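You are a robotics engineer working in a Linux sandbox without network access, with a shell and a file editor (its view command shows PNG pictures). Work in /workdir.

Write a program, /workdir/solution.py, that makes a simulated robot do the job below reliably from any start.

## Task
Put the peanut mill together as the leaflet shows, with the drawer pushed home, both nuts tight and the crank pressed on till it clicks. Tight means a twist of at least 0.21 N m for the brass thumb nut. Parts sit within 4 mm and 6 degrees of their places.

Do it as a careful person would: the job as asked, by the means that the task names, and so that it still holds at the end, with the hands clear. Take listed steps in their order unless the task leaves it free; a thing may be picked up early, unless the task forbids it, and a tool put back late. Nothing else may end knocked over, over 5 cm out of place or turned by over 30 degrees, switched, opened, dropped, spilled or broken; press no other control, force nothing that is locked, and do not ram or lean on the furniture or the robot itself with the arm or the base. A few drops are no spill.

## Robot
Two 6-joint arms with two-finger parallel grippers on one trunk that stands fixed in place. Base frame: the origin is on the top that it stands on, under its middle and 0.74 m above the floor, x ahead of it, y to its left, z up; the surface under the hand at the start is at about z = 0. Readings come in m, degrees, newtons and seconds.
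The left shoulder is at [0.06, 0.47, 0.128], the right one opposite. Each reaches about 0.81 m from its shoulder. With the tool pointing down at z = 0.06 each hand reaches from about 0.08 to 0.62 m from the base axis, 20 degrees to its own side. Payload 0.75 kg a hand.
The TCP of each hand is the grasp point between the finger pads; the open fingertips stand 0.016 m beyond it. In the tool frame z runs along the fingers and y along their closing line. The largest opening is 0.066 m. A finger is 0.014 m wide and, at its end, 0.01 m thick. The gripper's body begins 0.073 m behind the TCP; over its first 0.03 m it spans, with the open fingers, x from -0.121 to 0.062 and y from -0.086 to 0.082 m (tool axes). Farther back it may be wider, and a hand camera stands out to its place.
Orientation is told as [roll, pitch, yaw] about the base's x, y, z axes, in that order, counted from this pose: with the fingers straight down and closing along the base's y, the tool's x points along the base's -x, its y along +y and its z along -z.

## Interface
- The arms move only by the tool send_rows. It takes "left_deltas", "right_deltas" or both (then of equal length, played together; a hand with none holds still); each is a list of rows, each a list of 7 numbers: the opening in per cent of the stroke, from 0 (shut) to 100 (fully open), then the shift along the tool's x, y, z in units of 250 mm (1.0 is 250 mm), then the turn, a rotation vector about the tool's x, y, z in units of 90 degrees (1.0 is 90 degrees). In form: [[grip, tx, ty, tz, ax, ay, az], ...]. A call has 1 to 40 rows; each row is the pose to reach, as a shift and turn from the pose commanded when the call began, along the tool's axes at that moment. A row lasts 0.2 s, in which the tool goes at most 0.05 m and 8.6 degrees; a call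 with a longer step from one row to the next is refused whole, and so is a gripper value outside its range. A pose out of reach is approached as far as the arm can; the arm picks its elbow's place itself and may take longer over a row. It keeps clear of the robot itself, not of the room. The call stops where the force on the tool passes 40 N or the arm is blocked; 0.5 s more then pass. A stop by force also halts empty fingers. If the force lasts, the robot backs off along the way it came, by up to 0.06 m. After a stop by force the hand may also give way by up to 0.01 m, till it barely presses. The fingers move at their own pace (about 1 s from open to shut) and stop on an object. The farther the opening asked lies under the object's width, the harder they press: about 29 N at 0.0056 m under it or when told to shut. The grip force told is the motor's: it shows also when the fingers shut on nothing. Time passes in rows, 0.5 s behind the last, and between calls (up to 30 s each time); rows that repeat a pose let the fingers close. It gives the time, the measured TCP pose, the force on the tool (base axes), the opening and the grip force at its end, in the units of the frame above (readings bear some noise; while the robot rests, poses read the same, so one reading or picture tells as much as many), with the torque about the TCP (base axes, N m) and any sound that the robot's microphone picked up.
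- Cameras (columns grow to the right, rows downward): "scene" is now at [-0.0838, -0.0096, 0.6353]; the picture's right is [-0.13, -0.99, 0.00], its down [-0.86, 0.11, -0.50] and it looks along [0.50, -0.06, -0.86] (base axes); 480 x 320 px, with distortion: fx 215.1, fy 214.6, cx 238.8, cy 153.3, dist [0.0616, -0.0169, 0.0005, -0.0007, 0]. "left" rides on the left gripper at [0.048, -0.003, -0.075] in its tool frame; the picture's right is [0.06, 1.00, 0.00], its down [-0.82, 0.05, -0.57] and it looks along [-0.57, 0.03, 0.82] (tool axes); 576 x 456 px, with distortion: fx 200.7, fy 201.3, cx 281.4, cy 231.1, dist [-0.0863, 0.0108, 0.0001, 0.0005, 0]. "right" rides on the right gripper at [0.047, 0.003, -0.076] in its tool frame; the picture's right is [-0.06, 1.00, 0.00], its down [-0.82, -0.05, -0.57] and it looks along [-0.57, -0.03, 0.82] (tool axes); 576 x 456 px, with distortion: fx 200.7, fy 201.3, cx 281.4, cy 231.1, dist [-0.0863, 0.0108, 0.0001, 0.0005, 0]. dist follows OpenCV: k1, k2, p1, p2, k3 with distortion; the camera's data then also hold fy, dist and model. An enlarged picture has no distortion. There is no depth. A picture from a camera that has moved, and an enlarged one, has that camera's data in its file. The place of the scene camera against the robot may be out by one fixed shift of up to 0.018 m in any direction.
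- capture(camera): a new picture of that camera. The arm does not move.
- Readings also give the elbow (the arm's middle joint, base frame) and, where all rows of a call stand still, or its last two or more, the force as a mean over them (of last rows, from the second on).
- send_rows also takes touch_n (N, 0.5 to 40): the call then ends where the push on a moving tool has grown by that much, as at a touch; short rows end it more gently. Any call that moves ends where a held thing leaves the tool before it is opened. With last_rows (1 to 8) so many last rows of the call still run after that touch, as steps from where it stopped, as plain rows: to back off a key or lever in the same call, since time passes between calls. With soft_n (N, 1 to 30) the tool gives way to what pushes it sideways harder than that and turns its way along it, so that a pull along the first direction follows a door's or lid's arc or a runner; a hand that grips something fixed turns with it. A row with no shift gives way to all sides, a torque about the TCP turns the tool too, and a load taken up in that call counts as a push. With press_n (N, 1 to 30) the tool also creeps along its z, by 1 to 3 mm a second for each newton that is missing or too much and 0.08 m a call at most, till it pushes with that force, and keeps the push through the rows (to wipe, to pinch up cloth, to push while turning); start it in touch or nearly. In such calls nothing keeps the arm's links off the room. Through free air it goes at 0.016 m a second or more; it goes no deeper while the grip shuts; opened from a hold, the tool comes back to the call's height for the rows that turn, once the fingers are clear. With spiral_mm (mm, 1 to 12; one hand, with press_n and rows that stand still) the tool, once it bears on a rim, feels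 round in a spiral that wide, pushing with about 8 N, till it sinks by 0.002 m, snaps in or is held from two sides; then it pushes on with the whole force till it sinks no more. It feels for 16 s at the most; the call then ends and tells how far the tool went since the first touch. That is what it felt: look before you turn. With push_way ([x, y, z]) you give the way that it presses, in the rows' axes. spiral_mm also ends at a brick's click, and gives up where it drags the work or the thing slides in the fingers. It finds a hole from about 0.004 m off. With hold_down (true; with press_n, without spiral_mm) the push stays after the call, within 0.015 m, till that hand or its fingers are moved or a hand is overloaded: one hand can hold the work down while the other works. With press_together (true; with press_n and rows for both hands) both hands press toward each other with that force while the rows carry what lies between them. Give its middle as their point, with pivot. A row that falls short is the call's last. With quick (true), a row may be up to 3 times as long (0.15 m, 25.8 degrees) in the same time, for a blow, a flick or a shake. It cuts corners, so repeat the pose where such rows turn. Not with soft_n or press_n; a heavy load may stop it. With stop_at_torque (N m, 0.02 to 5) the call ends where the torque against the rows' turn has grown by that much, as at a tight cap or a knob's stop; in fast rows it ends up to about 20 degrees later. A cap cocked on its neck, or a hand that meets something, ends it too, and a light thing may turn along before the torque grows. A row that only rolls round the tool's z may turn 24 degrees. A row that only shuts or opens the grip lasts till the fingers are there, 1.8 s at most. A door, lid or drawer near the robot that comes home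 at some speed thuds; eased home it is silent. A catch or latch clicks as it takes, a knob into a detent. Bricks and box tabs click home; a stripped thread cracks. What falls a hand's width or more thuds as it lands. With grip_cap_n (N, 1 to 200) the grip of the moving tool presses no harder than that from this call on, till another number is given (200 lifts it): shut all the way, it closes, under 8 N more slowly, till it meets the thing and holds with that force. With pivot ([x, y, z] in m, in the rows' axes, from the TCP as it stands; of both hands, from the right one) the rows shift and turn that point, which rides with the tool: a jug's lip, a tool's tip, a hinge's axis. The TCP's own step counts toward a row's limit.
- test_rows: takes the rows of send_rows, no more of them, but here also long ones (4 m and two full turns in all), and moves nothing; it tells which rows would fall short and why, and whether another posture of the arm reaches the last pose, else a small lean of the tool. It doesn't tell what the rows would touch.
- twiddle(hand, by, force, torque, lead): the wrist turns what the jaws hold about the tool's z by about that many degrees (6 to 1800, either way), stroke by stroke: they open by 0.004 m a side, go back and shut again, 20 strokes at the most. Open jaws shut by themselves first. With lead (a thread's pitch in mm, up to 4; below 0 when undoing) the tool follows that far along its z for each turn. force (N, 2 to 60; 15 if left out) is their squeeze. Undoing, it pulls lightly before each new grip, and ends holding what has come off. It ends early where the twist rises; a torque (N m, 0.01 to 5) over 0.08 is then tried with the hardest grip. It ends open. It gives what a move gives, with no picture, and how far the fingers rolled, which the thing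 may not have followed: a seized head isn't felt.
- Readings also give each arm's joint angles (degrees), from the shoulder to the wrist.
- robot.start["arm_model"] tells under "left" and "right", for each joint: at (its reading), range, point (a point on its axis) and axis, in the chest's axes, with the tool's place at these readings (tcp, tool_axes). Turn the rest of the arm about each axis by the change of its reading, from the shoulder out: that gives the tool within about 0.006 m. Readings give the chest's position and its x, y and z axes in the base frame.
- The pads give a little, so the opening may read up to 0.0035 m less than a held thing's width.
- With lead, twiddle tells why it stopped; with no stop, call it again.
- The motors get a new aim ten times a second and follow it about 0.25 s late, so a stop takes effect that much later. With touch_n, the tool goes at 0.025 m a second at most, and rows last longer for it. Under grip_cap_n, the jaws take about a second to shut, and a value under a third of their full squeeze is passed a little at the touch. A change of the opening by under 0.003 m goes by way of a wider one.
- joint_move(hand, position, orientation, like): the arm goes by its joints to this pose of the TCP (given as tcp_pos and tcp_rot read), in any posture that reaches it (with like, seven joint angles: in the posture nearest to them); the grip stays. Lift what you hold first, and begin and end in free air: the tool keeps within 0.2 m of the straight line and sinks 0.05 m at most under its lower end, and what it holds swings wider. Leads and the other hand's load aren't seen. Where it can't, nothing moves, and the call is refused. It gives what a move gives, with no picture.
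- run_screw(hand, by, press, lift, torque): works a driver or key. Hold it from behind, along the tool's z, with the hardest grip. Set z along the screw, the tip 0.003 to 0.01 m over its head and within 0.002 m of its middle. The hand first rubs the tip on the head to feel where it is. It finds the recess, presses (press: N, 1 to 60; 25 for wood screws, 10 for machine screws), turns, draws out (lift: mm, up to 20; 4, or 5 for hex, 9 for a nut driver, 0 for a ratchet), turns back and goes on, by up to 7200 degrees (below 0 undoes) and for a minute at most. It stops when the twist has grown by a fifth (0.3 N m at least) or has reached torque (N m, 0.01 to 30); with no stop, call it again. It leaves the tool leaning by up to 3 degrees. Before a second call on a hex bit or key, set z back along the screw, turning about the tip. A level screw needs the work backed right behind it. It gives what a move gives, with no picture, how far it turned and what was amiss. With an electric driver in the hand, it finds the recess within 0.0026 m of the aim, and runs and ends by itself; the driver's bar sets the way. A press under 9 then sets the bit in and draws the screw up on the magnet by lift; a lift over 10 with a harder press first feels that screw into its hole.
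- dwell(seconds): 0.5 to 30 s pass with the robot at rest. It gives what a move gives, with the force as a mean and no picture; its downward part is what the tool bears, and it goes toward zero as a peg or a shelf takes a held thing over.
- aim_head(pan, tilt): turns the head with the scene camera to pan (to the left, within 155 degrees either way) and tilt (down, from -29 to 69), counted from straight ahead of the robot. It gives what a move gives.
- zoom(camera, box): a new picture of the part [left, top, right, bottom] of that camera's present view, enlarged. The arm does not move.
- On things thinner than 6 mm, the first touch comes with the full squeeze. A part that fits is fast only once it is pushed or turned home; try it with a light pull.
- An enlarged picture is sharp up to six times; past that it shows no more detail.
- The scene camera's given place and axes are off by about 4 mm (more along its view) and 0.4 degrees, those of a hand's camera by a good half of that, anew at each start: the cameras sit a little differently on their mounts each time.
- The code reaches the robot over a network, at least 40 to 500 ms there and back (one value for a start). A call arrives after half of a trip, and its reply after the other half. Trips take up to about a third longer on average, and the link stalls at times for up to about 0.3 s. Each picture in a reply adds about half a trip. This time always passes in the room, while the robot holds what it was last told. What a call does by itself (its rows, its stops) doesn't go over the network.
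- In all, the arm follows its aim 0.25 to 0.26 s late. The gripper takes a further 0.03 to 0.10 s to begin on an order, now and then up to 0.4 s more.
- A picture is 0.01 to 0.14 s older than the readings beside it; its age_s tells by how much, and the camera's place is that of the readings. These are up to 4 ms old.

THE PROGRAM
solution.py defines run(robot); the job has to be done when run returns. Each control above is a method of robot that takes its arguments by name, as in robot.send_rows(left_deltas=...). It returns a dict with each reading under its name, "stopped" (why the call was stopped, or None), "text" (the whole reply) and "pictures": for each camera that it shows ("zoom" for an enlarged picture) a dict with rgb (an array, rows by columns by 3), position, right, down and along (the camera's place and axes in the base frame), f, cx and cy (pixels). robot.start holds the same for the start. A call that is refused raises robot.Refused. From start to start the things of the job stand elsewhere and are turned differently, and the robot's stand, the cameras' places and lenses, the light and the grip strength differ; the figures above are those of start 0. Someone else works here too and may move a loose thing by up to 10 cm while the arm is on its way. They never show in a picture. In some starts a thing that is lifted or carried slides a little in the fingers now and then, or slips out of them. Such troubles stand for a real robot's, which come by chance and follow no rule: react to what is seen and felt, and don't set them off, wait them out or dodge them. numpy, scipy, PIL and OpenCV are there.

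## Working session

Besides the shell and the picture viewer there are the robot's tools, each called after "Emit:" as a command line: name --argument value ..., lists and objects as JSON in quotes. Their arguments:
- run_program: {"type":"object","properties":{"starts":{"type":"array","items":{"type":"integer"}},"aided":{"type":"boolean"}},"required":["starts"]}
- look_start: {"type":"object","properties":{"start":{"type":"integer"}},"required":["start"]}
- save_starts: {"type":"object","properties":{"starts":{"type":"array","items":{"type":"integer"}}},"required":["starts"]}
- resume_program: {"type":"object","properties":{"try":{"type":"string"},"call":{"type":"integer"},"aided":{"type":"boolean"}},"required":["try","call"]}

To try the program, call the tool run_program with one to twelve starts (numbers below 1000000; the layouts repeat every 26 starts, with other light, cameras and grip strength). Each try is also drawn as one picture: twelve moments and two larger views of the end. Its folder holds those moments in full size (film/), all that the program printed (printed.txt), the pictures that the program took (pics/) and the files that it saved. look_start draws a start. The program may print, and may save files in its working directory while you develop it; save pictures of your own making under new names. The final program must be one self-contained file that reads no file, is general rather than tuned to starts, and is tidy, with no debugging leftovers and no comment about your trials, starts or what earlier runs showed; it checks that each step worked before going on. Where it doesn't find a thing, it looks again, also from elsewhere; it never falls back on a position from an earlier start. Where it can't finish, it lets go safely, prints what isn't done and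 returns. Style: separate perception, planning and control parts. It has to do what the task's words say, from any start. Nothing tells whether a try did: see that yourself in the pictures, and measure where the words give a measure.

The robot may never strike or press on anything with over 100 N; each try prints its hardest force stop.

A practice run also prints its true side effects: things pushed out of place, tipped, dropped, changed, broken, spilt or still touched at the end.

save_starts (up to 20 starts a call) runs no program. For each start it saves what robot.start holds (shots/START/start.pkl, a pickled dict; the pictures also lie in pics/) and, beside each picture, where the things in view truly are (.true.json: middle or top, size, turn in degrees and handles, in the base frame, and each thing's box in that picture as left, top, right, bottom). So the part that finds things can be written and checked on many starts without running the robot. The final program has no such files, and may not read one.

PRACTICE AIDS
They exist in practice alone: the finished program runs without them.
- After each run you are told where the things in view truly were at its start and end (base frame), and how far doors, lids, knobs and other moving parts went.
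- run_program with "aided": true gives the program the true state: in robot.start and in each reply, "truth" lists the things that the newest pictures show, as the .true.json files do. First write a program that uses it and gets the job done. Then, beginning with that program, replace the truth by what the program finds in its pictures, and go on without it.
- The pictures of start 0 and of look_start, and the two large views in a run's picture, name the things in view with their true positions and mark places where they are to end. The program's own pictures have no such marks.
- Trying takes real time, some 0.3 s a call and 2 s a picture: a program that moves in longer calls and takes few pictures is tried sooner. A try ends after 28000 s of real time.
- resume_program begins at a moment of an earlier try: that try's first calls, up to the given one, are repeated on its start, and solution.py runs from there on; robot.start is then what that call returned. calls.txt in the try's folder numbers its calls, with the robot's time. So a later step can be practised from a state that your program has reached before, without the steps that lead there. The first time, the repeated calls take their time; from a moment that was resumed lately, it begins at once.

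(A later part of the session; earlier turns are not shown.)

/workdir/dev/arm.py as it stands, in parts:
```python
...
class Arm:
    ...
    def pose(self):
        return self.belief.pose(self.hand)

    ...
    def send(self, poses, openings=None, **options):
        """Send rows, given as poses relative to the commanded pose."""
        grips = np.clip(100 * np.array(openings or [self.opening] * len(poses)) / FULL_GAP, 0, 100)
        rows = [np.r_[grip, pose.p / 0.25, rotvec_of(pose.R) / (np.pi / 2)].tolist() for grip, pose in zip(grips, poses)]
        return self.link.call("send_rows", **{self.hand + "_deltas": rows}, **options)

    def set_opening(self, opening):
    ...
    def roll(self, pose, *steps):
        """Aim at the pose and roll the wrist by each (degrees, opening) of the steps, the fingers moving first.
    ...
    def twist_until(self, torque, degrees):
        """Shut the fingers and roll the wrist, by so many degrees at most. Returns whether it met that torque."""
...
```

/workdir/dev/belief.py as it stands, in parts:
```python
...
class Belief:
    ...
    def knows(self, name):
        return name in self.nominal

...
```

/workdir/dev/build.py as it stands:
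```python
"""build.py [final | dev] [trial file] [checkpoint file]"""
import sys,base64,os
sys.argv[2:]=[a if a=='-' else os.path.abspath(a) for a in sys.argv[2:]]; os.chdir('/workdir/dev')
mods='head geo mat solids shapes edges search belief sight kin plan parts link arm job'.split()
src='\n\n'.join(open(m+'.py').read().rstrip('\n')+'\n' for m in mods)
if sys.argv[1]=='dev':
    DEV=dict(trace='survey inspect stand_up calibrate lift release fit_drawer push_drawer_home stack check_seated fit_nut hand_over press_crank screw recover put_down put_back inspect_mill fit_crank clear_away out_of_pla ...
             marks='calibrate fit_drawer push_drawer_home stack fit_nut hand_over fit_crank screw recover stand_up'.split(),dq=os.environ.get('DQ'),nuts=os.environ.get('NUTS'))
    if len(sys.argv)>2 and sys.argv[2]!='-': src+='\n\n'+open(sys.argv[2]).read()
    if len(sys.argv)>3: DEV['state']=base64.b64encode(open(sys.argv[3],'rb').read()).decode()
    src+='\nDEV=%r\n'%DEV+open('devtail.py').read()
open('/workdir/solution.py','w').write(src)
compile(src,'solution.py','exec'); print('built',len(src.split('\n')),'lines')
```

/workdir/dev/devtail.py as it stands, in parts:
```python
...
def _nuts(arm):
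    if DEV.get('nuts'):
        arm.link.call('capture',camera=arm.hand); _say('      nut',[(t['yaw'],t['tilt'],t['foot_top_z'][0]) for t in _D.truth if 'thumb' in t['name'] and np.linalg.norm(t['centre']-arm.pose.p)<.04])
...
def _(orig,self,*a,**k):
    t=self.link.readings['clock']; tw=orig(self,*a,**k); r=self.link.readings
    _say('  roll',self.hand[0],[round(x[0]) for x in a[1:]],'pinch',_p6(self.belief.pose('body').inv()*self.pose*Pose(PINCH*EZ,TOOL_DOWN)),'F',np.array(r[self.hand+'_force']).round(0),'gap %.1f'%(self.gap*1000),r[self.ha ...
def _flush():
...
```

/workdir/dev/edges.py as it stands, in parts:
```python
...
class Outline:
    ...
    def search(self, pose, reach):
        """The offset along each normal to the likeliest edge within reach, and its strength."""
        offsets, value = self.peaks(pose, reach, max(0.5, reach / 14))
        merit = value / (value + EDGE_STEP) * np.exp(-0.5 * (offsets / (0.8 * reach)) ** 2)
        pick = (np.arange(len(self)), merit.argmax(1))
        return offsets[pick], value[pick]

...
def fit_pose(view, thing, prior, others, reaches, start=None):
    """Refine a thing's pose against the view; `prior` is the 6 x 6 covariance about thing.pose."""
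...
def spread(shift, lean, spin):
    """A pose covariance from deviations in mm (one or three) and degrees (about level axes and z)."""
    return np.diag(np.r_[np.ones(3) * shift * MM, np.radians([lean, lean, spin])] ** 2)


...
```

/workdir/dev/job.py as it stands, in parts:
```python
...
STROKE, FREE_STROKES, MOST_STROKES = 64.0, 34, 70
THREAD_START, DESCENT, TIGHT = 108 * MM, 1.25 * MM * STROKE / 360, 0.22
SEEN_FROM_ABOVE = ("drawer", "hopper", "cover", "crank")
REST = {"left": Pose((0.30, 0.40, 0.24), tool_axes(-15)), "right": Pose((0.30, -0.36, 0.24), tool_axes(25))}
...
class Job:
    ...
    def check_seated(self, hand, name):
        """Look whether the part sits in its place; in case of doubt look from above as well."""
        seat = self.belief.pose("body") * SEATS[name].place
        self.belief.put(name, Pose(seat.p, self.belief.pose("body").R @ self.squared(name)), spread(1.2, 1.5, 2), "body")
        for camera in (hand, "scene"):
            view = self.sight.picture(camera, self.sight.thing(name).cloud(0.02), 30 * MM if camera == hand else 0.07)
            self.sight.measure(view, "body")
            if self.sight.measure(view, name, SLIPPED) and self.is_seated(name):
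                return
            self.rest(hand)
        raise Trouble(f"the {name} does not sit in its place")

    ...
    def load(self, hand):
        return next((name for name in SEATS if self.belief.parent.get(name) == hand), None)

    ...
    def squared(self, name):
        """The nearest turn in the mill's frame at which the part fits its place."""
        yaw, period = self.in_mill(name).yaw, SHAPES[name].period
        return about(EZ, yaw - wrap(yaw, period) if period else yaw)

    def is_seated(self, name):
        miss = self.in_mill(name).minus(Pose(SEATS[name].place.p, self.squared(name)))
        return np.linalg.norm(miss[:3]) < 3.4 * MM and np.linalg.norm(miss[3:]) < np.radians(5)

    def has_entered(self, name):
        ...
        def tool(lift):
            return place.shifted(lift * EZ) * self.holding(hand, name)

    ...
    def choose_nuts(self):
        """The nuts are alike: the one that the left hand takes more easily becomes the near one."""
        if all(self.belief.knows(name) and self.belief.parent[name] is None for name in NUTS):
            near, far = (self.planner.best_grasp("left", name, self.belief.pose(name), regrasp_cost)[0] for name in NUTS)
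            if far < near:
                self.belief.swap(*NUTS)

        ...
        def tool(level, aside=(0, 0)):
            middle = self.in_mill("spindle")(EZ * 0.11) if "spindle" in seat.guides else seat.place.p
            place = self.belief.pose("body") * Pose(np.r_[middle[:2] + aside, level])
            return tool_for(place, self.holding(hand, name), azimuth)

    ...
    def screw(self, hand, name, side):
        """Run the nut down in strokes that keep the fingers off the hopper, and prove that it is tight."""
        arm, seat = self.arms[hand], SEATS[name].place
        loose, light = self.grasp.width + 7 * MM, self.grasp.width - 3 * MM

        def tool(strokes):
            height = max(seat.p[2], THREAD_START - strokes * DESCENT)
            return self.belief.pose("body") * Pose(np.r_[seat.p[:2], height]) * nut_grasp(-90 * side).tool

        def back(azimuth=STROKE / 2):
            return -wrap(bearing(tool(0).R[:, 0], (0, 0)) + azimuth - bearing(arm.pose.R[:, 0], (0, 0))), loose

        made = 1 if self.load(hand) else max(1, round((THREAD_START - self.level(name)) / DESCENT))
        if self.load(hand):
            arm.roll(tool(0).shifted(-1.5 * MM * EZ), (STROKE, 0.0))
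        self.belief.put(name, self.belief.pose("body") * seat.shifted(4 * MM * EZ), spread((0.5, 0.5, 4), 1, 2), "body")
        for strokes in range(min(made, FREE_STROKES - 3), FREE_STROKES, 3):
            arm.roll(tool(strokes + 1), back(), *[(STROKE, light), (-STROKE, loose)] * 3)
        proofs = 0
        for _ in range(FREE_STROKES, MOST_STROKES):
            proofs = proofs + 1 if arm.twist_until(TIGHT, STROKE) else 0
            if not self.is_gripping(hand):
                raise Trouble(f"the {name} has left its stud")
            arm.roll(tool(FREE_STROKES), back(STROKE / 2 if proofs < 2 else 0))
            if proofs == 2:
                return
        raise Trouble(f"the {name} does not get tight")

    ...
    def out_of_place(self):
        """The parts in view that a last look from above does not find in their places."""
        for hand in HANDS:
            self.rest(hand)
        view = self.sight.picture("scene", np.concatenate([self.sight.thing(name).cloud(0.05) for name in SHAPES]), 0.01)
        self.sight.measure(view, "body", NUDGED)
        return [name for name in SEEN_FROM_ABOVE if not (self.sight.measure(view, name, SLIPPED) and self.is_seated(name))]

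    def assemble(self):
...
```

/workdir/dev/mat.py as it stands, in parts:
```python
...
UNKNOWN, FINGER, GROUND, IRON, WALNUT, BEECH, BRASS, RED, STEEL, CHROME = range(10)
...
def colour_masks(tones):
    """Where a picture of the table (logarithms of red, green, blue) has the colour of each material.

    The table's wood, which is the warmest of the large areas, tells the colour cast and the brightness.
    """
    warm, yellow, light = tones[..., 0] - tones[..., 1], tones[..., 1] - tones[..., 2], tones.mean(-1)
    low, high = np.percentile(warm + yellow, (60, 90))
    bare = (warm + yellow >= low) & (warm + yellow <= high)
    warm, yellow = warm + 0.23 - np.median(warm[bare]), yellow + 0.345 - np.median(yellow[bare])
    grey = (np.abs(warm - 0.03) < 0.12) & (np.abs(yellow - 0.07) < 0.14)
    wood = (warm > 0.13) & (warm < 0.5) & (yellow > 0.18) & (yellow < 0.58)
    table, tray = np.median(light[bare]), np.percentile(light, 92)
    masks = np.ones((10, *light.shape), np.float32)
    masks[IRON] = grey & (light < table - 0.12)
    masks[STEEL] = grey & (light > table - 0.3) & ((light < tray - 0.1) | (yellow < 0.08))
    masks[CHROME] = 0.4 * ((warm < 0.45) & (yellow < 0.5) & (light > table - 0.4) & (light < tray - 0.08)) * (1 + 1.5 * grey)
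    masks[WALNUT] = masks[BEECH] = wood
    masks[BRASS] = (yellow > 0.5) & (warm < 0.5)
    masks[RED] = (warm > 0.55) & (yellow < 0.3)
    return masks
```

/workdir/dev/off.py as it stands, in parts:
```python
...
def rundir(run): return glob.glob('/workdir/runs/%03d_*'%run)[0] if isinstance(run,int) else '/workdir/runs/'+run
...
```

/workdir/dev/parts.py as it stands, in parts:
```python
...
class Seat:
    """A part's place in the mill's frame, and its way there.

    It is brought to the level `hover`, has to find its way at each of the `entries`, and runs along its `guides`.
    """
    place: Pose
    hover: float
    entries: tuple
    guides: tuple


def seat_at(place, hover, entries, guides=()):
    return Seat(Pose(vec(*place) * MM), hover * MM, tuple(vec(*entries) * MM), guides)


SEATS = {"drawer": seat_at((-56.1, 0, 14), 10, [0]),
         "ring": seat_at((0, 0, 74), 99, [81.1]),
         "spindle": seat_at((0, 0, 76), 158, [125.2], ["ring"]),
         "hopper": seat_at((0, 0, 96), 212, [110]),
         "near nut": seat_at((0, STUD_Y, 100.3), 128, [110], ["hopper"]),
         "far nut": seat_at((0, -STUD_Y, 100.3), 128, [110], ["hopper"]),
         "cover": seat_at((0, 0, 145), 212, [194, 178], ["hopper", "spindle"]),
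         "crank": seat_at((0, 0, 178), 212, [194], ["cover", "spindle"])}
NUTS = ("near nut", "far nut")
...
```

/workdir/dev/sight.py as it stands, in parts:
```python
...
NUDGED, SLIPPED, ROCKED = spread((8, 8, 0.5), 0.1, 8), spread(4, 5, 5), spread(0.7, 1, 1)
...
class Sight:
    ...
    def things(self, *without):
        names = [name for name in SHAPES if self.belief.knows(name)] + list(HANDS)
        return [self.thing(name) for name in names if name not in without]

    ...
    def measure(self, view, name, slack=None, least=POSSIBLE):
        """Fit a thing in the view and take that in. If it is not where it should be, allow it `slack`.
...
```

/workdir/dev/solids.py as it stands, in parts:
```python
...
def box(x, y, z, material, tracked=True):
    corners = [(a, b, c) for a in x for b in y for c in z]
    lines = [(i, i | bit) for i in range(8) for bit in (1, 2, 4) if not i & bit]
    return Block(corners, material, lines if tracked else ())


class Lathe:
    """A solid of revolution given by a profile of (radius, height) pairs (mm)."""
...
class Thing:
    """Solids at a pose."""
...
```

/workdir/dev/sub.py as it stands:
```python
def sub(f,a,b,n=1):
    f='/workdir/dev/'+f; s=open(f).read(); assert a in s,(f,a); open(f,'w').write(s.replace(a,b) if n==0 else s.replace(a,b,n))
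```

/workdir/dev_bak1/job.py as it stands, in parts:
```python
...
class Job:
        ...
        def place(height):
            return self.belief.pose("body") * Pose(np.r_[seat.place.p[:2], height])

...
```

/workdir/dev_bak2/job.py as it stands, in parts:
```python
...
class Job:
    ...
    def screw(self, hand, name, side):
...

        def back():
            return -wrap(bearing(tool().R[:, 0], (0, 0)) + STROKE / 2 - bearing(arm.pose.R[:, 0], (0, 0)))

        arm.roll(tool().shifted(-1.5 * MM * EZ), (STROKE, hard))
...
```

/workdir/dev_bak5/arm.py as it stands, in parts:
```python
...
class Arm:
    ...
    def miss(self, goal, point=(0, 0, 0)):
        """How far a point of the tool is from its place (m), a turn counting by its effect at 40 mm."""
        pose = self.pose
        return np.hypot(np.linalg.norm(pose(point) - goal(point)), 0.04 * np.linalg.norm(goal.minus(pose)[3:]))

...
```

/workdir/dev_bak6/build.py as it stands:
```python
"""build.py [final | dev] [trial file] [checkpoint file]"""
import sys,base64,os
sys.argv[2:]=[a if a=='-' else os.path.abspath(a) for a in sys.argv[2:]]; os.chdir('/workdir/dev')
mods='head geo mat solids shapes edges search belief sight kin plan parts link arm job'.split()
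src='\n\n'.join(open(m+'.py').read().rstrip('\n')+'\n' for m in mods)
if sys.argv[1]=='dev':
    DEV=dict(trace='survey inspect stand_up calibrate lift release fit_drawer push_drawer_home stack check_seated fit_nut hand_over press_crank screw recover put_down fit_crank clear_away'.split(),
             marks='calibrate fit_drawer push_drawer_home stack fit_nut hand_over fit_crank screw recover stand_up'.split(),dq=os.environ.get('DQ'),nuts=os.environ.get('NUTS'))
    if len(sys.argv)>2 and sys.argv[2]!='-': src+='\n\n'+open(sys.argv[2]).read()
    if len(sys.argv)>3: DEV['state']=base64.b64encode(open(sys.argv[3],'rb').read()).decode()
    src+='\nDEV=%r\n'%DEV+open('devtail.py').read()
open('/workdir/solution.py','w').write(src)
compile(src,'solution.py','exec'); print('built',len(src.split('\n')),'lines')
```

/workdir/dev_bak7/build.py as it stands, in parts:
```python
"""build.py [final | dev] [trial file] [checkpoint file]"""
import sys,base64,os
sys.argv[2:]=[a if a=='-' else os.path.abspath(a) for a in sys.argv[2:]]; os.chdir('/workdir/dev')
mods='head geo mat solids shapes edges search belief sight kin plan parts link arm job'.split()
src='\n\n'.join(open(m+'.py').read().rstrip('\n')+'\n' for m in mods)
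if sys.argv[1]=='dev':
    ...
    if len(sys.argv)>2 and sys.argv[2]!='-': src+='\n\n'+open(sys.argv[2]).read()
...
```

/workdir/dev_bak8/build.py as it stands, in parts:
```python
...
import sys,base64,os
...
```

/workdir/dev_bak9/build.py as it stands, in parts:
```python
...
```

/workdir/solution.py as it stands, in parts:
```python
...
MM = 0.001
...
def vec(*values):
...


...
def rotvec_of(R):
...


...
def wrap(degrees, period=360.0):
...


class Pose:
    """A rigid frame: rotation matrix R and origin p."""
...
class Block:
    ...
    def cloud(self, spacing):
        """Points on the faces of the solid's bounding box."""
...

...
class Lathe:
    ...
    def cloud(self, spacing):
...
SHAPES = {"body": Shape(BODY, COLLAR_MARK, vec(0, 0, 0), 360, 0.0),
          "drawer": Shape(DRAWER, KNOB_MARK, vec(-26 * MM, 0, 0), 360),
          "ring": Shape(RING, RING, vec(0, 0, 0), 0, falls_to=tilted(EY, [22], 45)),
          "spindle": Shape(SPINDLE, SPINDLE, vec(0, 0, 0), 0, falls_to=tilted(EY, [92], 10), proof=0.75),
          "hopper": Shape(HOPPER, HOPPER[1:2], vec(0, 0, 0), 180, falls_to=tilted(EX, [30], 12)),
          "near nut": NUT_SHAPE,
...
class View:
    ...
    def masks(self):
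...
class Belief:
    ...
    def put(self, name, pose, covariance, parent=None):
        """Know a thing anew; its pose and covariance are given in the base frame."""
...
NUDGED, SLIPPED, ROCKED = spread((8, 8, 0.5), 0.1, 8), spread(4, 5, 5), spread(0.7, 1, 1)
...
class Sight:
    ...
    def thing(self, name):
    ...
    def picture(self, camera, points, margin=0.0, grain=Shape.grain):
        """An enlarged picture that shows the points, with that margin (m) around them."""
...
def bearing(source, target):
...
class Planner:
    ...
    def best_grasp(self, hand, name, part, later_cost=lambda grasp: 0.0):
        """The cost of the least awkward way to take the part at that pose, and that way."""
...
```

```bash
cd /workdir; export OMP_NUM_THREADS=1 OPENBLAS_NUM_THREADS=1; cat > /tmp/ck2.py <<'E'
import sys,re; sys.path.insert(0,"/workdir/dev"); from off import *
def model(p):
    hr,hh,aw,at,ky,kr,kz,kt,k2=p
    return [Lathe([(0,0),(hr,0),(hr,hh-1),(hr-1,hh),(0,hh)],IRON,rims=(1,2),sides=(1,)),
            box((-aw,aw),(-77.5,0),(13.8,at),IRON),
            Lathe([(5.7,19.5),(7.3,28.8),(kr,kz),(kr-.3,kt-k2),(kr-3,kt-1),(0,kt)],WALNUT,(0,-ky,0),rims=(2,3,4),sides=(0,1,2))]
G={}
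for run in ('049_start78','050_start79','050_start81','050_start87','050_start90'):
    L=[l for l in open(rundir(run)+'/log.txt',errors='ignore') if re.search(r'see \w+ crank OK',l)]
    calls=[(int(l[1:].split()[0]),l.split('see ')[1][:5]) for l in L]
    hand=[c for c,k in calls if k=='right']; scene=[c for c,k in calls if k=='scene']
    pick={'scene0':scene[0],'far':hand[0],'near':hand[1],'held':hand[3],'heldscene':scene[-3],'seated':hand[-1],'endscene':scene[-1]}
    for k,c in pick.items():
        job,view=load(run,c)
        if not job.belief.knows('crank'):
            job2,_=load(run,hand[0]); job.sight.take_stock=None; job=job2; view.pose=job.belief.pose(view.camera)
            G.setdefault(k,[]).append((view,job.belief.pose('crank'),[])); continue
        job.sight.measure(view,'crank',SLIPPED); view.pose=job.belief.pose(view.camera)
        G.setdefault(k,[]).append((view,job.belief.pose('crank'),job.sight.things('crank')))
def ev(p):
    return np.array([np.mean([fit_pose(v,Thing(model(p),pose),spread(3,3,3),o,(10,6,4,2,2)).support for v,pose,o in G[k]]) for k in G])
print(list(G))
for p in ([12.9,20.3,7.4,19.5,70.2,13,42,54,5],[12.9,20.3,7.9,19.5,72,13.5,40,54,5],[13,20.3,8,20,72,13.5,42,56,7],[13,20.3,8,19.5,72,13.5,41,55,6],[13,20,8,19.5,72,13.5,42,55,6],[13,20.3,7.9,19.5,72,13.5,43,56,6]):
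    print(p,ev(p),flush=True)
E
timeout 500 python3 /tmp/ck2.py
```

```text
['scene0', 'far', 'near', 'held', 'heldscene', 'seated', 'endscene']
[12.9, 20.3, 7.4, 19.5, 70.2, 13, 42, 54, 5] [0.88 0.78 0.8  0.85 0.88 0.72 0.83]
[12.9, 20.3, 7.9, 19.5, 72, 13.5, 40, 54, 5] [0.95 0.67 0.79 0.82 0.76 0.69 0.78]
[13, 20.3, 8, 20, 72, 13.5, 42, 56, 7] [0.93 0.69 0.79 0.82 0.74 0.69 0.66]
[13, 20.3, 8, 19.5, 72, 13.5, 41, 55, 6] [0.94 0.65 0.77 0.82 0.73 0.7  0.72]
[13, 20, 8, 19.5, 72, 13.5, 42, 55, 6] [0.93 0.65 0.79 0.81 0.75 0.69 0.7 ]
[13, 20.3, 7.9, 19.5, 72, 13.5, 43, 56, 6] [0.93 0.7  0.75 0.83 0.73 0.69 0.72]
```

```bash
cd /workdir/dev; python3 - <<'E'
from sub import sub
sub('job.py','''THREAD_START, DESCENT, TIGHT = 108 * MM, 1.25 * MM * STROKE / 360, 0.22
''','''THREAD_START, DESCENT = 108 * MM, 1.25 * MM * STROKE / 360
TIGHT, TOO_TIGHT = 0.22, 0.45
''')
sub('job.py','''        """Run the nut down in strokes that keep the fingers off the hopper, and prove that it is tight."""''',
'''        """Run the nut down in strokes that keep the fingers off the hopper.

        It is tight once it has twice withstood the twist. A last half stroke makes it as firm as the fingers can.
        """''')
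sub('job.py','''        def back(azimuth=STROKE / 2):
            return -wrap(bearing(tool(0).R[:, 0], (0, 0)) + azimuth - bearing(arm.pose.R[:, 0], (0, 0))), loose
''','''        def back():
            return -wrap(bearing(tool(0).R[:, 0], (0, 0)) + STROKE / 2 - bearing(arm.pose.R[:, 0], (0, 0))), loose
''')
sub('job.py','''            arm.roll(tool(FREE_STROKES), back(STROKE / 2 if proofs < 2 else 0))
            if proofs == 2:
                return
''','''            arm.roll(tool(FREE_STROKES), back())
            if proofs == 2:
                arm.twist_until(TOO_TIGHT, STROKE / 2)
                return
''')
sub('job.py','''        return np.linalg.norm(miss[:3]) < 3.4 * MM and np.linalg.norm(miss[3:]) < np.radians(5)
''','''        return np.linalg.norm(miss[:3]) < SEATS[name].leeway and np.linalg.norm(miss[3:]) < np.radians(5)
''')
sub('parts.py','''    It is brought to the level `hover`, has to find its way at each of the `entries`, and runs along its `guides`.
    """''','''    It is brought to the level `hover`, has to find its way at each of the `entries`, and runs along its `guides`.
    It has to be seen within its `leeway`, which is wider where a click vouches for the fit.
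    """''')
sub('parts.py','''    guides: tuple


def seat_at(place, hover, entries, guides=()):
    return Seat(Pose(vec(*place) * MM), hover * MM, tuple(vec(*entries) * MM), guides)
''','''    guides: tuple
    leeway: float


def seat_at(place, hover, entries, guides=(), leeway=3.4):
    return Seat(Pose(vec(*place) * MM), hover * MM, tuple(vec(*entries) * MM), guides, leeway * MM)
''')
sub('parts.py','''[194], ["cover", "spindle"])}''','''[194], ["cover", "spindle"], leeway=5)}''')
sub('mat.py','''    masks[CHROME] = 0.4 * ((warm < 0.45) & (yellow < 0.5) & (light > table - 0.4) & (light < tray - 0.08)) * (1 + 1.5 * grey)
''','''    mirroring = (warm < 0.45) & (yellow < 0.5) & (light > table - 0.4) & (light < tray - 0.08)
    masks[CHROME] = mirroring * (0.4 + 0.6 * grey)
''')
sub('arm.py','''        rows = [np.r_[grip, pose.p / 0.25, rotvec_of(pose.R) / (np.pi / 2)].tolist() for grip, pose in zip(grips, poses)]
''','''        rows = [np.r_[grip, pose.p / 0.25, rotvec_of(pose.R) / (np.pi / 2)].tolist()
                for grip, pose in zip(grips, poses)]
''')
sub('job.py','''        seat = self.belief.pose("body") * SEATS[name].place
        self.belief.put(name, Pose(seat.p, self.belief.pose("body").R @ self.squared(name)), spread(1.2, 1.5, 2), "body")
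''','''        seated = self.belief.pose("body") * Pose(SEATS[name].place.p, self.squared(name))
        self.belief.put(name, seated, spread(1.2, 1.5, 2), "body")
''')
sub('job.py','''            near, far = (self.planner.best_grasp("left", name, self.belief.pose(name), regrasp_cost)[0] for name in NUTS)
''','''            near, far = (self.planner.best_grasp("left", nut, self.belief.pose(nut), regrasp_cost)[0] for nut in NUTS)
''')
sub('job.py','''        view = self.sight.picture("scene", np.concatenate([self.sight.thing(name).cloud(0.05) for name in SHAPES]), 0.01)
        self.sight.measure(view, "body", NUDGED)
        return [name for name in SEEN_FROM_ABOVE if not (self.sight.measure(view, name, SLIPPED) and self.is_seated(name))]
''','''        points = np.concatenate([self.sight.thing(name).cloud(0.05) for name in SHAPES])
        view = self.sight.picture("scene", points, 10 * MM)
        self.sight.measure(view, "body", NUDGED)
        return [name for name in SEEN_FROM_ABOVE
                if not (self.sight.measure(view, name, SLIPPED) and self.is_seated(name))]
''')
sub('devtail.py','''r[self.hand+'_grip_force'],'%.1fs'%(r['clock']-t)); _nuts(self)''','''r[self.hand+'_grip_force'],'%.1fs'%(r['clock']-t))''')
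E
cd ..; awk 'length>120 {print FILENAME": "FNR": "length}' dev/{head,geo,mat,solids,shapes,edges,search,belief,sight,kin,plan,parts,link,arm,job}.py; python3 dev/build.py final; python3 -m pyflakes solution.py 2>&1 | head; python3 - <<'E'
import re,collections
s=open('/workdir/solution.py').read()
names=set(re.findall(r'^\s*(?:def|class) (\w+)',s,re.M))|set(n for l in re.findall(r'^([A-Z_, ]+) =',s,re.M) for n in re.findall(r'\w+',l))
print([n for n in names if len(re.findall(r'\b'+n+r'\b',s))<2])
E
NUTS=1 python3 dev/build.py dev
```

```text
built 2245 lines
python3.13: No module named pyflakes
['__call__', '__mul__', '__len__', 'run']
built 2384 lines
```

Emit:
run_program --starts '[86,90]' --aided true

```text
start 86: the program ran to its end; ended at 1217 s after 385 calls; force stops 0; side effects: none; picture: runs/054_start86/film.png
truly, at the start (base frame, m): peanut mill body middle [0.241, 0.064, 0.063], turned -96.0 degrees; mill drawer middle [0.128, 0.303, 0.027], turned -88.0 degrees; grinding ring middle [0.07, -0.163, 0.015], turned -85.0 degrees; grinding spindle middle [0.18, -0.304, 0.063], turned -85.0 degrees; mill hopper middle [0.272, -0.206, 0.032], turned -85.0 degrees; hopper cover middle [0.17, -0.184, 0.017], turned -85.0 degrees; brass thumb nut middle [0.01, 0.33, 0.013], turned -88.0 degrees; brass thumb nut middle [0.012, 0.266, 0.013], turned -88.0 degrees; mill crank middle [0.087, -0.279, 0.031], turned -85.0 degrees; peanut mill leaflet middle [0.513, 0.001, 0.133], turned -92.0 degrees; mill parts tray middle [0.173, -0.224, 0.017], turned -85.0 degrees; large pastry sheet middle [0.444, -0.42, 0.016]; blue pastry board middle [0.48, -0.42, 0.008], turned -90.0 degrees; drawer tray middle [0.096, 0.302, 0.007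], turned -88.0 degrees
truly, at the end (base frame, m): peanut mill body middle [0.241, 0.064, 0.063], turned -96.0 degrees; mill drawer middle [0.229, 0.066, 0.037], turned -96.0 degrees; grinding ring middle [0.251, 0.064, 0.085], turned -15.0 degrees; grinding spindle middle [0.251, 0.062, 0.135], turned -135.0 degrees; mill hopper middle [0.252, 0.064, 0.124], turned -96.0 degrees; hopper cover middle [0.251, 0.063, 0.158], turned -14.0 degrees; brass thumb nut middle [0.242, -0.019, 0.11], turned 91.0 degrees; brass thumb nut middle [0.26, 0.144, 0.11], turned 117.0 degrees; mill crank middle [0.248, 0.027, 0.207], turned -96.0 degrees; large pastry sheet middle [0.444, -0.42, 0.016]; finished pastry roll middle [0.465, 0.44, 0.014], turned -87.0 degrees; blue pastry board middle [0.48, -0.42, 0.008], turned -90.0 degrees; mill parts tray middle [0.173, -0.224, 0.017], turned -85.0 degrees; small brown tray middle [0.495, 0.44, 0.011], turned -90.0 degrees; drawer tray middle [0.096, 0.301, 0.007], turned -88.0 degrees; finished pastry roll middle [0.523, 0.44, 0.014], turned -94.0 degrees
The mill is put together.

start 90: the program ran to its end; ended at 1105 s after 290 calls; force stops 0; side effects: none; picture: runs/054_start90/film.png
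truly, at the start (base frame, m): peanut mill body middle [0.219, 0.062, 0.063], turned -100.0 degrees; mill drawer middle [0.177, 0.317, 0.027], turned -80.0 degrees; grinding ring middle [0.044, -0.16, 0.015], turned -86.0 degrees; grinding spindle middle [0.151, -0.303, 0.063], turned -86.0 degrees; mill hopper middle [0.245, -0.207, 0.032], turned -86.0 degrees; hopper cover middle [0.143, -0.184, 0.017], turned -86.0 degrees; brass thumb nut middle [0.056, 0.328, 0.013], turned -80.0 degrees; brass thumb nut middle [0.068, 0.265, 0.013], turned -80.0 degrees; mill crank middle [0.059, -0.277, 0.031], turned -86.0 degrees; peanut mill leaflet middle [0.508, -0.039, 0.133], turned -95.0 degrees; large pastry sheet middle [0.444, -0.42, 0.016]; mill parts tray middle [0.146, -0.224, 0.017], turned -86.0 degrees; blue pastry board middle [0.48, -0.42, 0.008], turned -90.0 degrees; drawer tray middle [0.146, 0.311, 0.007], turned -80.0 degrees
truly, at the end (base frame, m): peanut mill body middle [0.219, 0.062, 0.063], turned -100.0 degrees; mill drawer middle [0.207, 0.065, 0.037], turned -100.0 degrees; grinding ring middle [0.228, 0.061, 0.085], turned -13.0 degrees; grinding spindle middle [0.229, 0.059, 0.135], turned -148.0 degrees; mill hopper middle [0.23, 0.06, 0.124], turned -100.0 degrees; hopper cover middle [0.23, 0.059, 0.158], turned -13.0 degrees; brass thumb nut middle [0.216, -0.021, 0.11], turned -104.0 degrees; brass thumb nut middle [0.243, 0.141, 0.11], turned -165.0 degrees; mill crank middle [0.223, 0.023, 0.206], turned -99.0 degrees; large pastry sheet middle [0.444, -0.42, 0.016]; finished pastry roll middle [0.465, 0.44, 0.014], turned -87.0 degrees; drawer tray middle [0.146, 0.311, 0.007], turned -80.0 degrees; blue pastry board middle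 [0.48, -0.42, 0.008], turned -90.0 degrees; small brown tray middle [0.495, 0.44, 0.011], turned -90.0 degrees; finished pastry roll middle [0.523, 0.44, 0.014], turned -94.0 degrees; mill parts tray middle [0.146, -0.224, 0.017], turned -86.0 degrees
The mill is put together.
```

```bash
cd /workdir; for s in 86 90; do grep -a 'twist\|      nut\|heard\|!!!\|Error' runs/054_start$s/log.txt | grep -av 'send_rows {.stop_at_torque.: 0.22' | sed 's/  */ /g; s/EXP //' | cut -c1-150; grep -a -A8 "release \['[a-z]*', '[a-z]* nut', 'body" runs/054_start$s/log.txt | sed 's/  */ /g' | cut -c1-150 | grep -a 'move\|nut OK'; done
```

```text
[136 356s] !!! trouble in fit_nut : the left arm was stopped: stopped in row 12 (left hand): the held thing left the tool; the commanded pose is now t
[239 784s] twist l False turned [ 1.1 0.3 -0.2] [ 0.1 -0.1 -63.4] torque [0.03, -0.12, 0.09] gap 26.7 33.1
[240 784s] nut [(-175.0, 0, 0.101)]
[242 790s] twist l False turned [ 1. 0.7 -0.4] [ 0.1 -0.3 -62.7] torque [-0.02, 0.01, 0.25] gap 26.4 32.9
[243 790s] nut [(127.0, 0, 0.101)]
[245 794s] twist l True turned [ 0.4 0.4 -0.1] [ 0. -0. -8.9] torque [0.04, 0.07, -0.4] gap 26.7 32.7
[246 794s] nut [(120.0, 0, 0.101)]
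[248 798s] twist l True turned [ 0.1 -0.1 0. ] [ 0. -0. -11.8] torque [-0.03, 0.05, -0.29] gap 26.3 33.2
[249 798s] nut [(121.0, 0, 0.101)]
[251 802s] twist l False turned [-0.2 -1.7 0.1] [ -0.2 0.2 -30.9] torque [0.04, 0.12, 0.28] gap 27.0 32.6
[252 802s] nut [(117.0, 0, 0.101)]
[310 1042s] twist r False turned [ 0.5 -0.6 -0.3] [ -0. 0.2 -63. ] torque [-0.15, 0.2, 0.07] gap 26.1 33.1
[311 1042s] nut [(-174.0, 0, 0.101)]
[313 1048s] twist r False turned [-0.1 -0.4 -0.2] [ -0.2 -0.1 -62.8] torque [0.03, 0.11, 0.1] gap 26.3 32.7
[314 1048s] nut [(124.0, 0, 0.101)]
[316 1054s] twist r True turned [-1. -0.3 -0.2] [ -0.1 0.1 -30.9] torque [-0.13, -0.04, -0.28] gap 26.3 33.2
[317 1054s] nut [(99.0, 0, 0.101)]
[319 1058s] twist r True turned [0.9 0.3 0.3] [ 0.1 -0.3 -4.5] torque [-0.07, -0.06, -0.36] gap 26.6 32.9
[320 1058s] nut [(96.0, 0, 0.101)]
[322 1063s] twist r False turned [1.4 4.5 0.1] [ 1.1 -0.1 -30.9] torque [-0.03, 0.07, 0.27] gap 26.5 32.9
[323 1063s] nut [(91.0, 0, 0.101)]
[378 1197s] send_rows {} heard: snap 
[254 806s] move l 45.0 to [263. 144. 169.] err [ 0.9 -1.6 -1.7] [0.4 0.3 0.5] F [ 0. -0. -2.] gap 44.0
[255 806s] see left body OK 0.68/426 moved [ 0.3 0.9 -0.6] [0.1 0. 0. ] f427 1.7s
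[255 806s] see left near nut OK 0.77/82 moved [-0.2 0.3 -0.2] [-0.1 0.1 0. ] in mill [ -0.2 82.3 100.1] [-0.1 0.1 0. ] f427 0.5s
[325 1067s] move r 45.0 to [244. -12. 170.] err [-0.5 -0.4 -0.9] [-0.1 -0. 0.8] F [ 0. -1. -2.] gap 42.8
[326 1067s] see right body OK 0.78/434 moved [ 0.3 -0.4 -0.5] [-0.1 -0. 0. ] f441 2.1s
[326 1067s] see right far nut OK 0.67/82 0.68/82 moved [-0.2 -0.3 -0.2] [ 0.1 0.1 -0. ] in mill [ -0.1 -82.3 100.1] [0.1 0.1 0. ] f441 1.9s
[327 1080s] move r 202.8 to [ 146. -183. 118.] err [ 2.9 -0.2 2.3] [ 0.8 -0.4 0.7] F [0. 6. 1.] gap 56.1
[153 625s] twist l False turned [-0.8 -0.2 -0.1] [ 0. -0.2 -63. ] torque [-0.07, 0.1, 0.1] gap 26.4 23.0
[154 625s] nut [(-88.0, 0, 0.101)]
[156 632s] twist l False turned [-0.4 0.3 -0.3] [ 0.1 -0.2 -62.7] torque [-0.05, 0.07, 0.18] gap 26.5 22.9
[157 632s] nut [(-149.0, 0, 0.101)]
[159 638s] twist l True turned [ 0.1 -0. -0.1] [ -0.1 0.2 -21.3] torque [-0.07, -0.04, -0.23] gap 26.6 23.3
[160 638s] nut [(-163.0, 0, 0.101)]
[162 644s] twist l True turned [-0.9 -0.7 -0.1] [ 0. 0.2 -23.5] torque [-0.06, -0.05, -0.28] gap 26.5 22.6
[163 644s] nut [(-165.0, 0, 0.101)]
[165 650s] twist l False turned [-0.3 -0.2 -0.1] [ -0.1 0.2 -30.3] torque [-0.1, 0.05, 0.33] gap 27.0 23.0
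[166 650s] nut [(-165.0, 0, 0.101)]
[216 900s] twist r False turned [-0.3 -0.3 -0.3] [ -0.1 0.2 -63. ] torque [-0.03, -0.14, 0.09] gap 26.8 22.7
[217 900s] nut [(-28.0, 0, 0.101)]
[219 907s] twist r False turned [-0.6 0.1 -0.3] [ 0.1 0.4 -62.7] torque [-0.02, -0.08, 0.15] gap 26.3 22.7
[220 907s] nut [(-88.0, 0, 0.101)]
[222 913s] twist r True turned [ 0.2 0.1 -0.1] [ -0. -0. -19.1] torque [0.0, 0.07, -0.2] gap 26.6 22.9
[223 913s] nut [(-102.0, 0, 0.101)]
[225 919s] twist r True turned [ 2.8 0.2 -0. ] [ 0.1 -0. -21.1] torque [-0.03, -0.01, -0.36] gap 26.8 22.9
[226 919s] nut [(-103.0, 0, 0.101)]
[228 925s] twist r False turned [-0.7 -0. 0.2] [ -0.3 -0.1 -30.6] torque [0.07, -0.13, 0.31] gap 27.0 23.8
[229 925s] nut [(-104.0, 0, 0.101)]
[283 1084s] send_rows {} heard: snap 
[168 655s] move l 45.0 to [238. 142. 170.] err [ 0.5 0.2 -1.5] [0.2 0.1 0.3] F [ 0. -0. -2.] gap 43.7
[169 655s] see left body OK 0.71/428 moved [ 0.4 0.3 -0.3] [ 0.1 -0. -0. ] f432 2.0s
[169 655s] see left near nut OK 0.71/82 moved [-0. 0.1 -0.1] [0.1 0. 0. ] in mill [ -0. 82.1 100.2] [ 0.1 0. -0. ] f432 0.9s
[231 930s] move r 45.0 to [211. -22. 170.] err [-0.2 -0.3 2.1] [0.5 0.1 1.3] F [ 0. 0. -3.] gap 43.9
[232 930s] see right body OK 0.79/440 moved [ 0. 0.4 -0.2] [ 0. 0. -0.] f440 2.0s
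[232 930s] see right far nut OK 0.66/84 0.68/83 moved [ 0.1 -0. -0.1] [0. 0. 0.] in mill [ 0.1 -82. 100.2] [0. 0. 0.] f440 1.9s
[233 943s] move r 199.7 to [ 114. -183. 104.] err [ 4.5 -2.1 1.8] [ 0.5 -0.4 0.7] F [ 0. 4. -1.] gap 56.1
```

```bash
cd /workdir; ./lg 054_start86 128 226 170 | grep -av "body OK\|  move\| move . " | cut -c1-170 | head -120
```

```text
[130 344s] see left near nut OK 0.95/73 moved [0 -0.9 0.2] [-0.1 0 -0] in mill [-260 176.9 4] [-0.1 0 6.2]
[132 346s] see left near nut OK 0.94/73 moved [-0.1 -0.2 -0.1] [0 0 -0] in mill [-260 176.9 3.8] [-0.1 0 6.2]
[134 351s] grip l 0 gap 26.9 force 32.9
[136 356s] send_rows {} stopped in row 12 (left hand): the held thing left the tool; the commanded pose is now the measured one 
[136 356s] !!! trouble in fit_nut : the left arm was stopped: stopped in row 12 (left hand): the held thing left the tool; the commanded pose is now the measured one
[136 356s] === checkpoint 136 recover ['near nut'] offsets [1.3 0.9 -0.3 -4.2 -0.7 -2.1] [0.3 0.1 -0.4 -1.4 0.1 -0.4]
[137 356s] truth {'name': 'brass thumb nut', 'centre': [0.01, 0.33, 0.013], 'yaw': -88.0, 'tilt': 0, 'foot_top_z': [0.004, 0.022]}
[137 356s] truth {'name': 'brass thumb nut', 'centre': [0.056, 0.252, 0.018], 'yaw': -160.0, 'tilt': 90, 'foot_top_z': [0.0, 0.036]}
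[138 357s] grip l 12 gap 11.9 force 0.1
[141 364s] --- survey ['near nut']
[143 364s] see scene cover FAIL 0.00/0 moved [0 0 0] [0 0 0] in mill [-55 -254.5 4.4] [-0.1 0 6.2]
[143 364s] see scene cover OK 0.98/220 moved [0 0 -0] [0 0 0] in mill [-55 -254.6 4.4] [-0.1 0 6.2]
[143 364s] see scene crank FAIL 0.00/0 moved [0 0 0] [0 0 0] in mill [-133.4 -322.8 4.5] [-0.1 0 11]
[143 364s] see scene crank OK 0.90/182 moved [0 0 0] [0 0 -0] in mill [-133.4 -322.9 4.5] [-0.1 0 11]
[143 364s] see scene far nut OK 0.87/55 moved [0 0 0] [0 0 0] in mill [-269.3 240.1 4] [-0.1 0 6.2]
[155 392s] --- inspect_mill ['near nut']
[156 392s] apart near nut [262 145 109] 0.08/0 0.04/0
[156 392s] --- inspect ['near nut']
[160 412s] see left near nut OK 0.90/85 moved [-0.1 0 0.1] [-0.1 -0.1 -0.7] in mill [-210.4 160.7 18.7] [-88.7 54.8 88]
[160 412s] apart near nut [57 256 18] 0.87/90 0.82/90 0.47/93 0.46/89 0.43/85 0.42/83 0.41/2 0.41/86 0.39/177 0.39/85 0.38/84 0.36/93 0.34/91 0.34/93 0.31/88 0.31/93
[160 412s] === checkpoint 160 stand_up ['near nut'] offsets [1.3 0.9 -0.3 -4.2 -0.7 -2.1] [0.3 0.1 -0.4 -1.4 0.1 -0.4]
[161 412s] righting left [91 -12 145 0 46 -68] [77 -20 153 0 47 37] [103.9 313.7 16.9] [97.6 46 -97.1]
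[161 412s] --- lift ['left', 'near nut']
[164 454s] see left near nut OK 0.86/71 moved [-0.4 0 0.7] [0 0 -0.3] in mill [-210.8 160.8 19.3] [-88.4 55 87.8]
[166 457s] see left near nut OK 0.90/69 moved [-0.1 0.3 0] [0.2 0.1 -0.1] in mill [-210.9 160.9 19.4] [-88.1 54.9 87.9]
[169 462s] grip l 0 gap 18.0 force 32.7
[170 465s] --- put_down ['left', 'near nut']
[173 472s] see left near nut OK 0.86/36 moved [0.9 0.3 0.4] [-0.3 0.3 -0.1] in mill [-174.7 232.8 46.6] [93.3 49.7 -93.8]
[176 478s] --- release ['left', 'near nut']
[177 479s] grip l 34 gap 33.7 force 0.0
[180 487s] --- survey ['near nut']
[182 487s] see scene cover FAIL 0.00/0 moved [0 0 0] [0 0 -0] in mill [-55 -254.6 4.4] [-0.1 0 6.2]
[182 487s] see scene cover OK 0.98/220 moved [0 0 -0] [0 0 0] in mill [-55 -254.6 4.4] [-0.1 0 6.2]
[182 487s] see scene crank FAIL 0.00/0 moved [0 0 0] [0 0 -0] in mill [-133.4 -322.9 4.5] [-0.1 0 11]
[182 487s] see scene crank OK 0.90/182 moved [0 0 0] [0 0 -0] in mill [-133.4 -322.9 4.6] [-0.1 0 11]
[182 487s] see scene far nut OK 0.92/55 moved [0 0 -0] [0 0 -0] in mill [-269.3 240.1 3.9] [-0.1 0 6.2]
[182 487s] see scene near nut OK 0.79/56 moved [0.2 0.3 0] [0 0 -0] in mill [-178.4 223.4 4] [-0.1 0 6.2]
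[182 487s] --- inspect ['near nut']
[186 512s] see left near nut OK 0.81/91 moved [0 -0.1 -0.3] [0.1 -0.1 -1] in mill [-173.1 232.1 16.6] [92.4 50.2 -92.8]
[186 512s] apart near nut [100 304 18] 0.80/90 0.77/89 0.47/91 0.45/102 0.43/2 0.42/85 0.42/91 0.41/94 0.39/83 0.38/96 0.37/86 0.36/173 0.33/88 0.33/89 0.29/90 0.24/91
[186 512s] === checkpoint 186 stand_up ['near nut'] offsets [1.3 0.9 -0.4 -4.2 -0.7 -2.1] [0.3 0.1 -0.4 -1.4 0.1 -0.4]
[187 512s] righting left [97 2 140 -18 68 -21] [106 8 138 -24 75 161] [95.8 303.6 5.2] [-4.5 12.3 39.9]
[187 512s] --- lift ['left', 'near nut']
[190 559s] see left near nut OK 0.82/87 moved [-1.1 -0.6 -0.6] [-0.2 0.1 -0.2] in mill [-173.9 231.9 16] [92.5 50.1 -92.9]
[192 561s] see left near nut OK 0.84/81 moved [0 -0.1 0.1] [0 0 -0.1] in mill [-173.9 231.9 16.2] [92.5 50.1 -92.9]
[194 565s] grip l 0 gap 26.1 force 32.4
[195 568s] --- put_down ['left', 'near nut']
[198 577s] see left near nut OK 0.94/53 moved [0.2 0.2 1] [0 -0.2 0] in mill [-181.9 223 36.1] [-5 11.7 46]
[201 582s] --- release ['left', 'near nut']
[202 584s] grip l 44 gap 43.2 force 0.0
[205 594s] --- survey ['near nut']
[207 594s] see scene cover FAIL 0.00/0 moved [0 0 0] [0 0 -0] in mill [-55 -254.6 4.4] [-0.1 0 6.2]
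[207 594s] see scene cover OK 0.98/220 moved [0 0 -0] [0 0 0] in mill [-55 -254.6 4.4] [-0.1 0 6.2]
[207 594s] see scene crank FAIL 0.00/0 moved [0 0 0] [0 0 -0] in mill [-133.4 -322.9 4.6] [-0.1 0 11]
[207 594s] see scene crank OK 0.90/182 moved [0 0 0] [0 0 -0] in mill [-133.4 -322.9 4.6] [-0.1 0 11]
[207 594s] see scene far nut OK 0.86/55 moved [0 0 -0] [0 0 -0] in mill [-269.3 240.1 3.9] [-0.1 0 6.2]
[207 594s] see scene near nut OK 0.92/56 moved [-0.1 -0.2 -0] [0 0 0] in mill [-182.5 222 3.9] [-0.1 0 6.2]
[207 594s] --- inspect ['near nut']
[211 621s] see left near nut OK 0.75/76 moved [0.1 0.1 0.4] [0.1 0 0] in mill [-181.4 223.8 4.8] [-0.8 -1.1 6.2]
[211 621s] apart near nut [96 304 13] 0.76/1 0.59/178 0.48/91 0.44/89 0.44/90 0.44/94 0.43/93 0.42/87 0.41/92 0.38/87 0.38/97 0.37/96 0.36/92 0.35/94 0.33/85 0.27/96
[211 621s] === checkpoint 211 fit_nut ['near nut'] offsets [1.3 0.9 -0.3 -4.2 -0.7 -2.1] [0.3 0.1 -0.4 -1.4 0.1 -0.4]
[211 621s] === checkpoint 211 hand_over ['near nut', 'left'] offsets [1.3 0.9 -0.3 -4.2 -0.7 -2.1] [0.3 0.1 -0.4 -1.4 0.1 -0.4]
[211 621s] --- lift ['left', 'near nut']
[214 648s] see left near nut OK 0.80/73 moved [-0.9 -1.7 -1.2] [0.1 -0.1 -0.1] in mill [-182.3 222.8 3.2] [-0.5 -1.1 6.1]
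[216 650s] see left near nut OK 0.82/73 moved [0 -0.2 -0.1] [0.2 0.1 -0] in mill [-182.3 222.7 3] [-0.4 -1 6.1]
[218 655s] grip l 0 gap 26.9 force 32.9
[222 662s] see left hopper OK 0.74/117 moved [0.1 0 0] [0 0 -0] in mill [1.1 1.4 96.5] [0.1 -0.2 -0.1]
[222 662s] see left near nut OK 0.73/57 moved [1.8 -0.3 0.5] [0.2 0.7 -0] in mill [1.8 81 128.4] [0.1 0.4 1.6]
[224 667s] see left hopper OK 0.82/93 moved [0.1 0 0.1] [0 0 -0] in mill [1.2 1.4 96.6] [0.1 -0.3 -0.1]
[224 667s] see left near nut OK 0.79/57 moved [0.1 0 -0] [0.1 0.1 0] in mill [1.2 81.6 114.2] [0.3 0 2.2]
[226 670s] see left hopper OK 0.83/85 moved [0 0 -0] [0 0 0] in mill [1.2 1.4 96.5] [0.1 -0.3 -0.1]
[226 670s] see left near nut OK 0.61/57 0.89/57 moved [0.5 -0.6 -0.6] [1 0.9 -0] in mill [0.2 81.9 107] [0.8 0.9 2]
[226 670s] === checkpoint 226 screw ['left', 'near nut'] offsets [1.4 0.8 -0.4 -4.1 -0.8 -2] [0.4 0.1 -0.4 -1.4 0.1 -0.4]
```

```bash
cd /workdir; cp -r dev dev_bak10; python3 dev/build.py final; grep -n -i 'trial\|debug\|start [0-9]\|earlier\|truth\|open(\|pickle\|print(' solution.py; grep -c '' solution.py; python3 -c "
import runpy; m=runpy.run_path('solution.py'); print(m['run'])"; grep -n '^# [A-Z].*:\|^# Geometry\|^# The job' solution.py
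```

```text
built 2245 lines
1381:# The parts that are fitted earlier and so leave room in a tray to stand it up.
2236:            print(f"Fitted, but not seen in place: {', '.join(doubtful)}" if doubtful else "The mill is put together.")
2238:            print(f"Stopped: {trouble}. Not fitted:", ", ".join(name for name in steps if name not in self.done))
2244
<function run at 0x7fa2347762a0>
25:# Geometry
112:# Perception: materials
164:# Perception: solids that can be ray-cast and outlined
309:# Perception: the shapes of the mill's parts (mm)
408:# The robot's fixed parts: the camera's pole at the origin and the foot of an arm under its shoulder.
418:# Perception: fitting the outlines of known shapes to pictures
683:# Perception: searching the table for a part
816:# Perception: what is known of the parts, the cameras and the arms
922:# Perception: taking pictures and measuring the parts in them
1061:# Planning: arm kinematics
1121:# Planning: paths, clearance and grasps
1336:# Planning: how each part is held and where it goes
1499:# Control: the link to the robot
1536:# Control: moving an arm
1715:# The job
```

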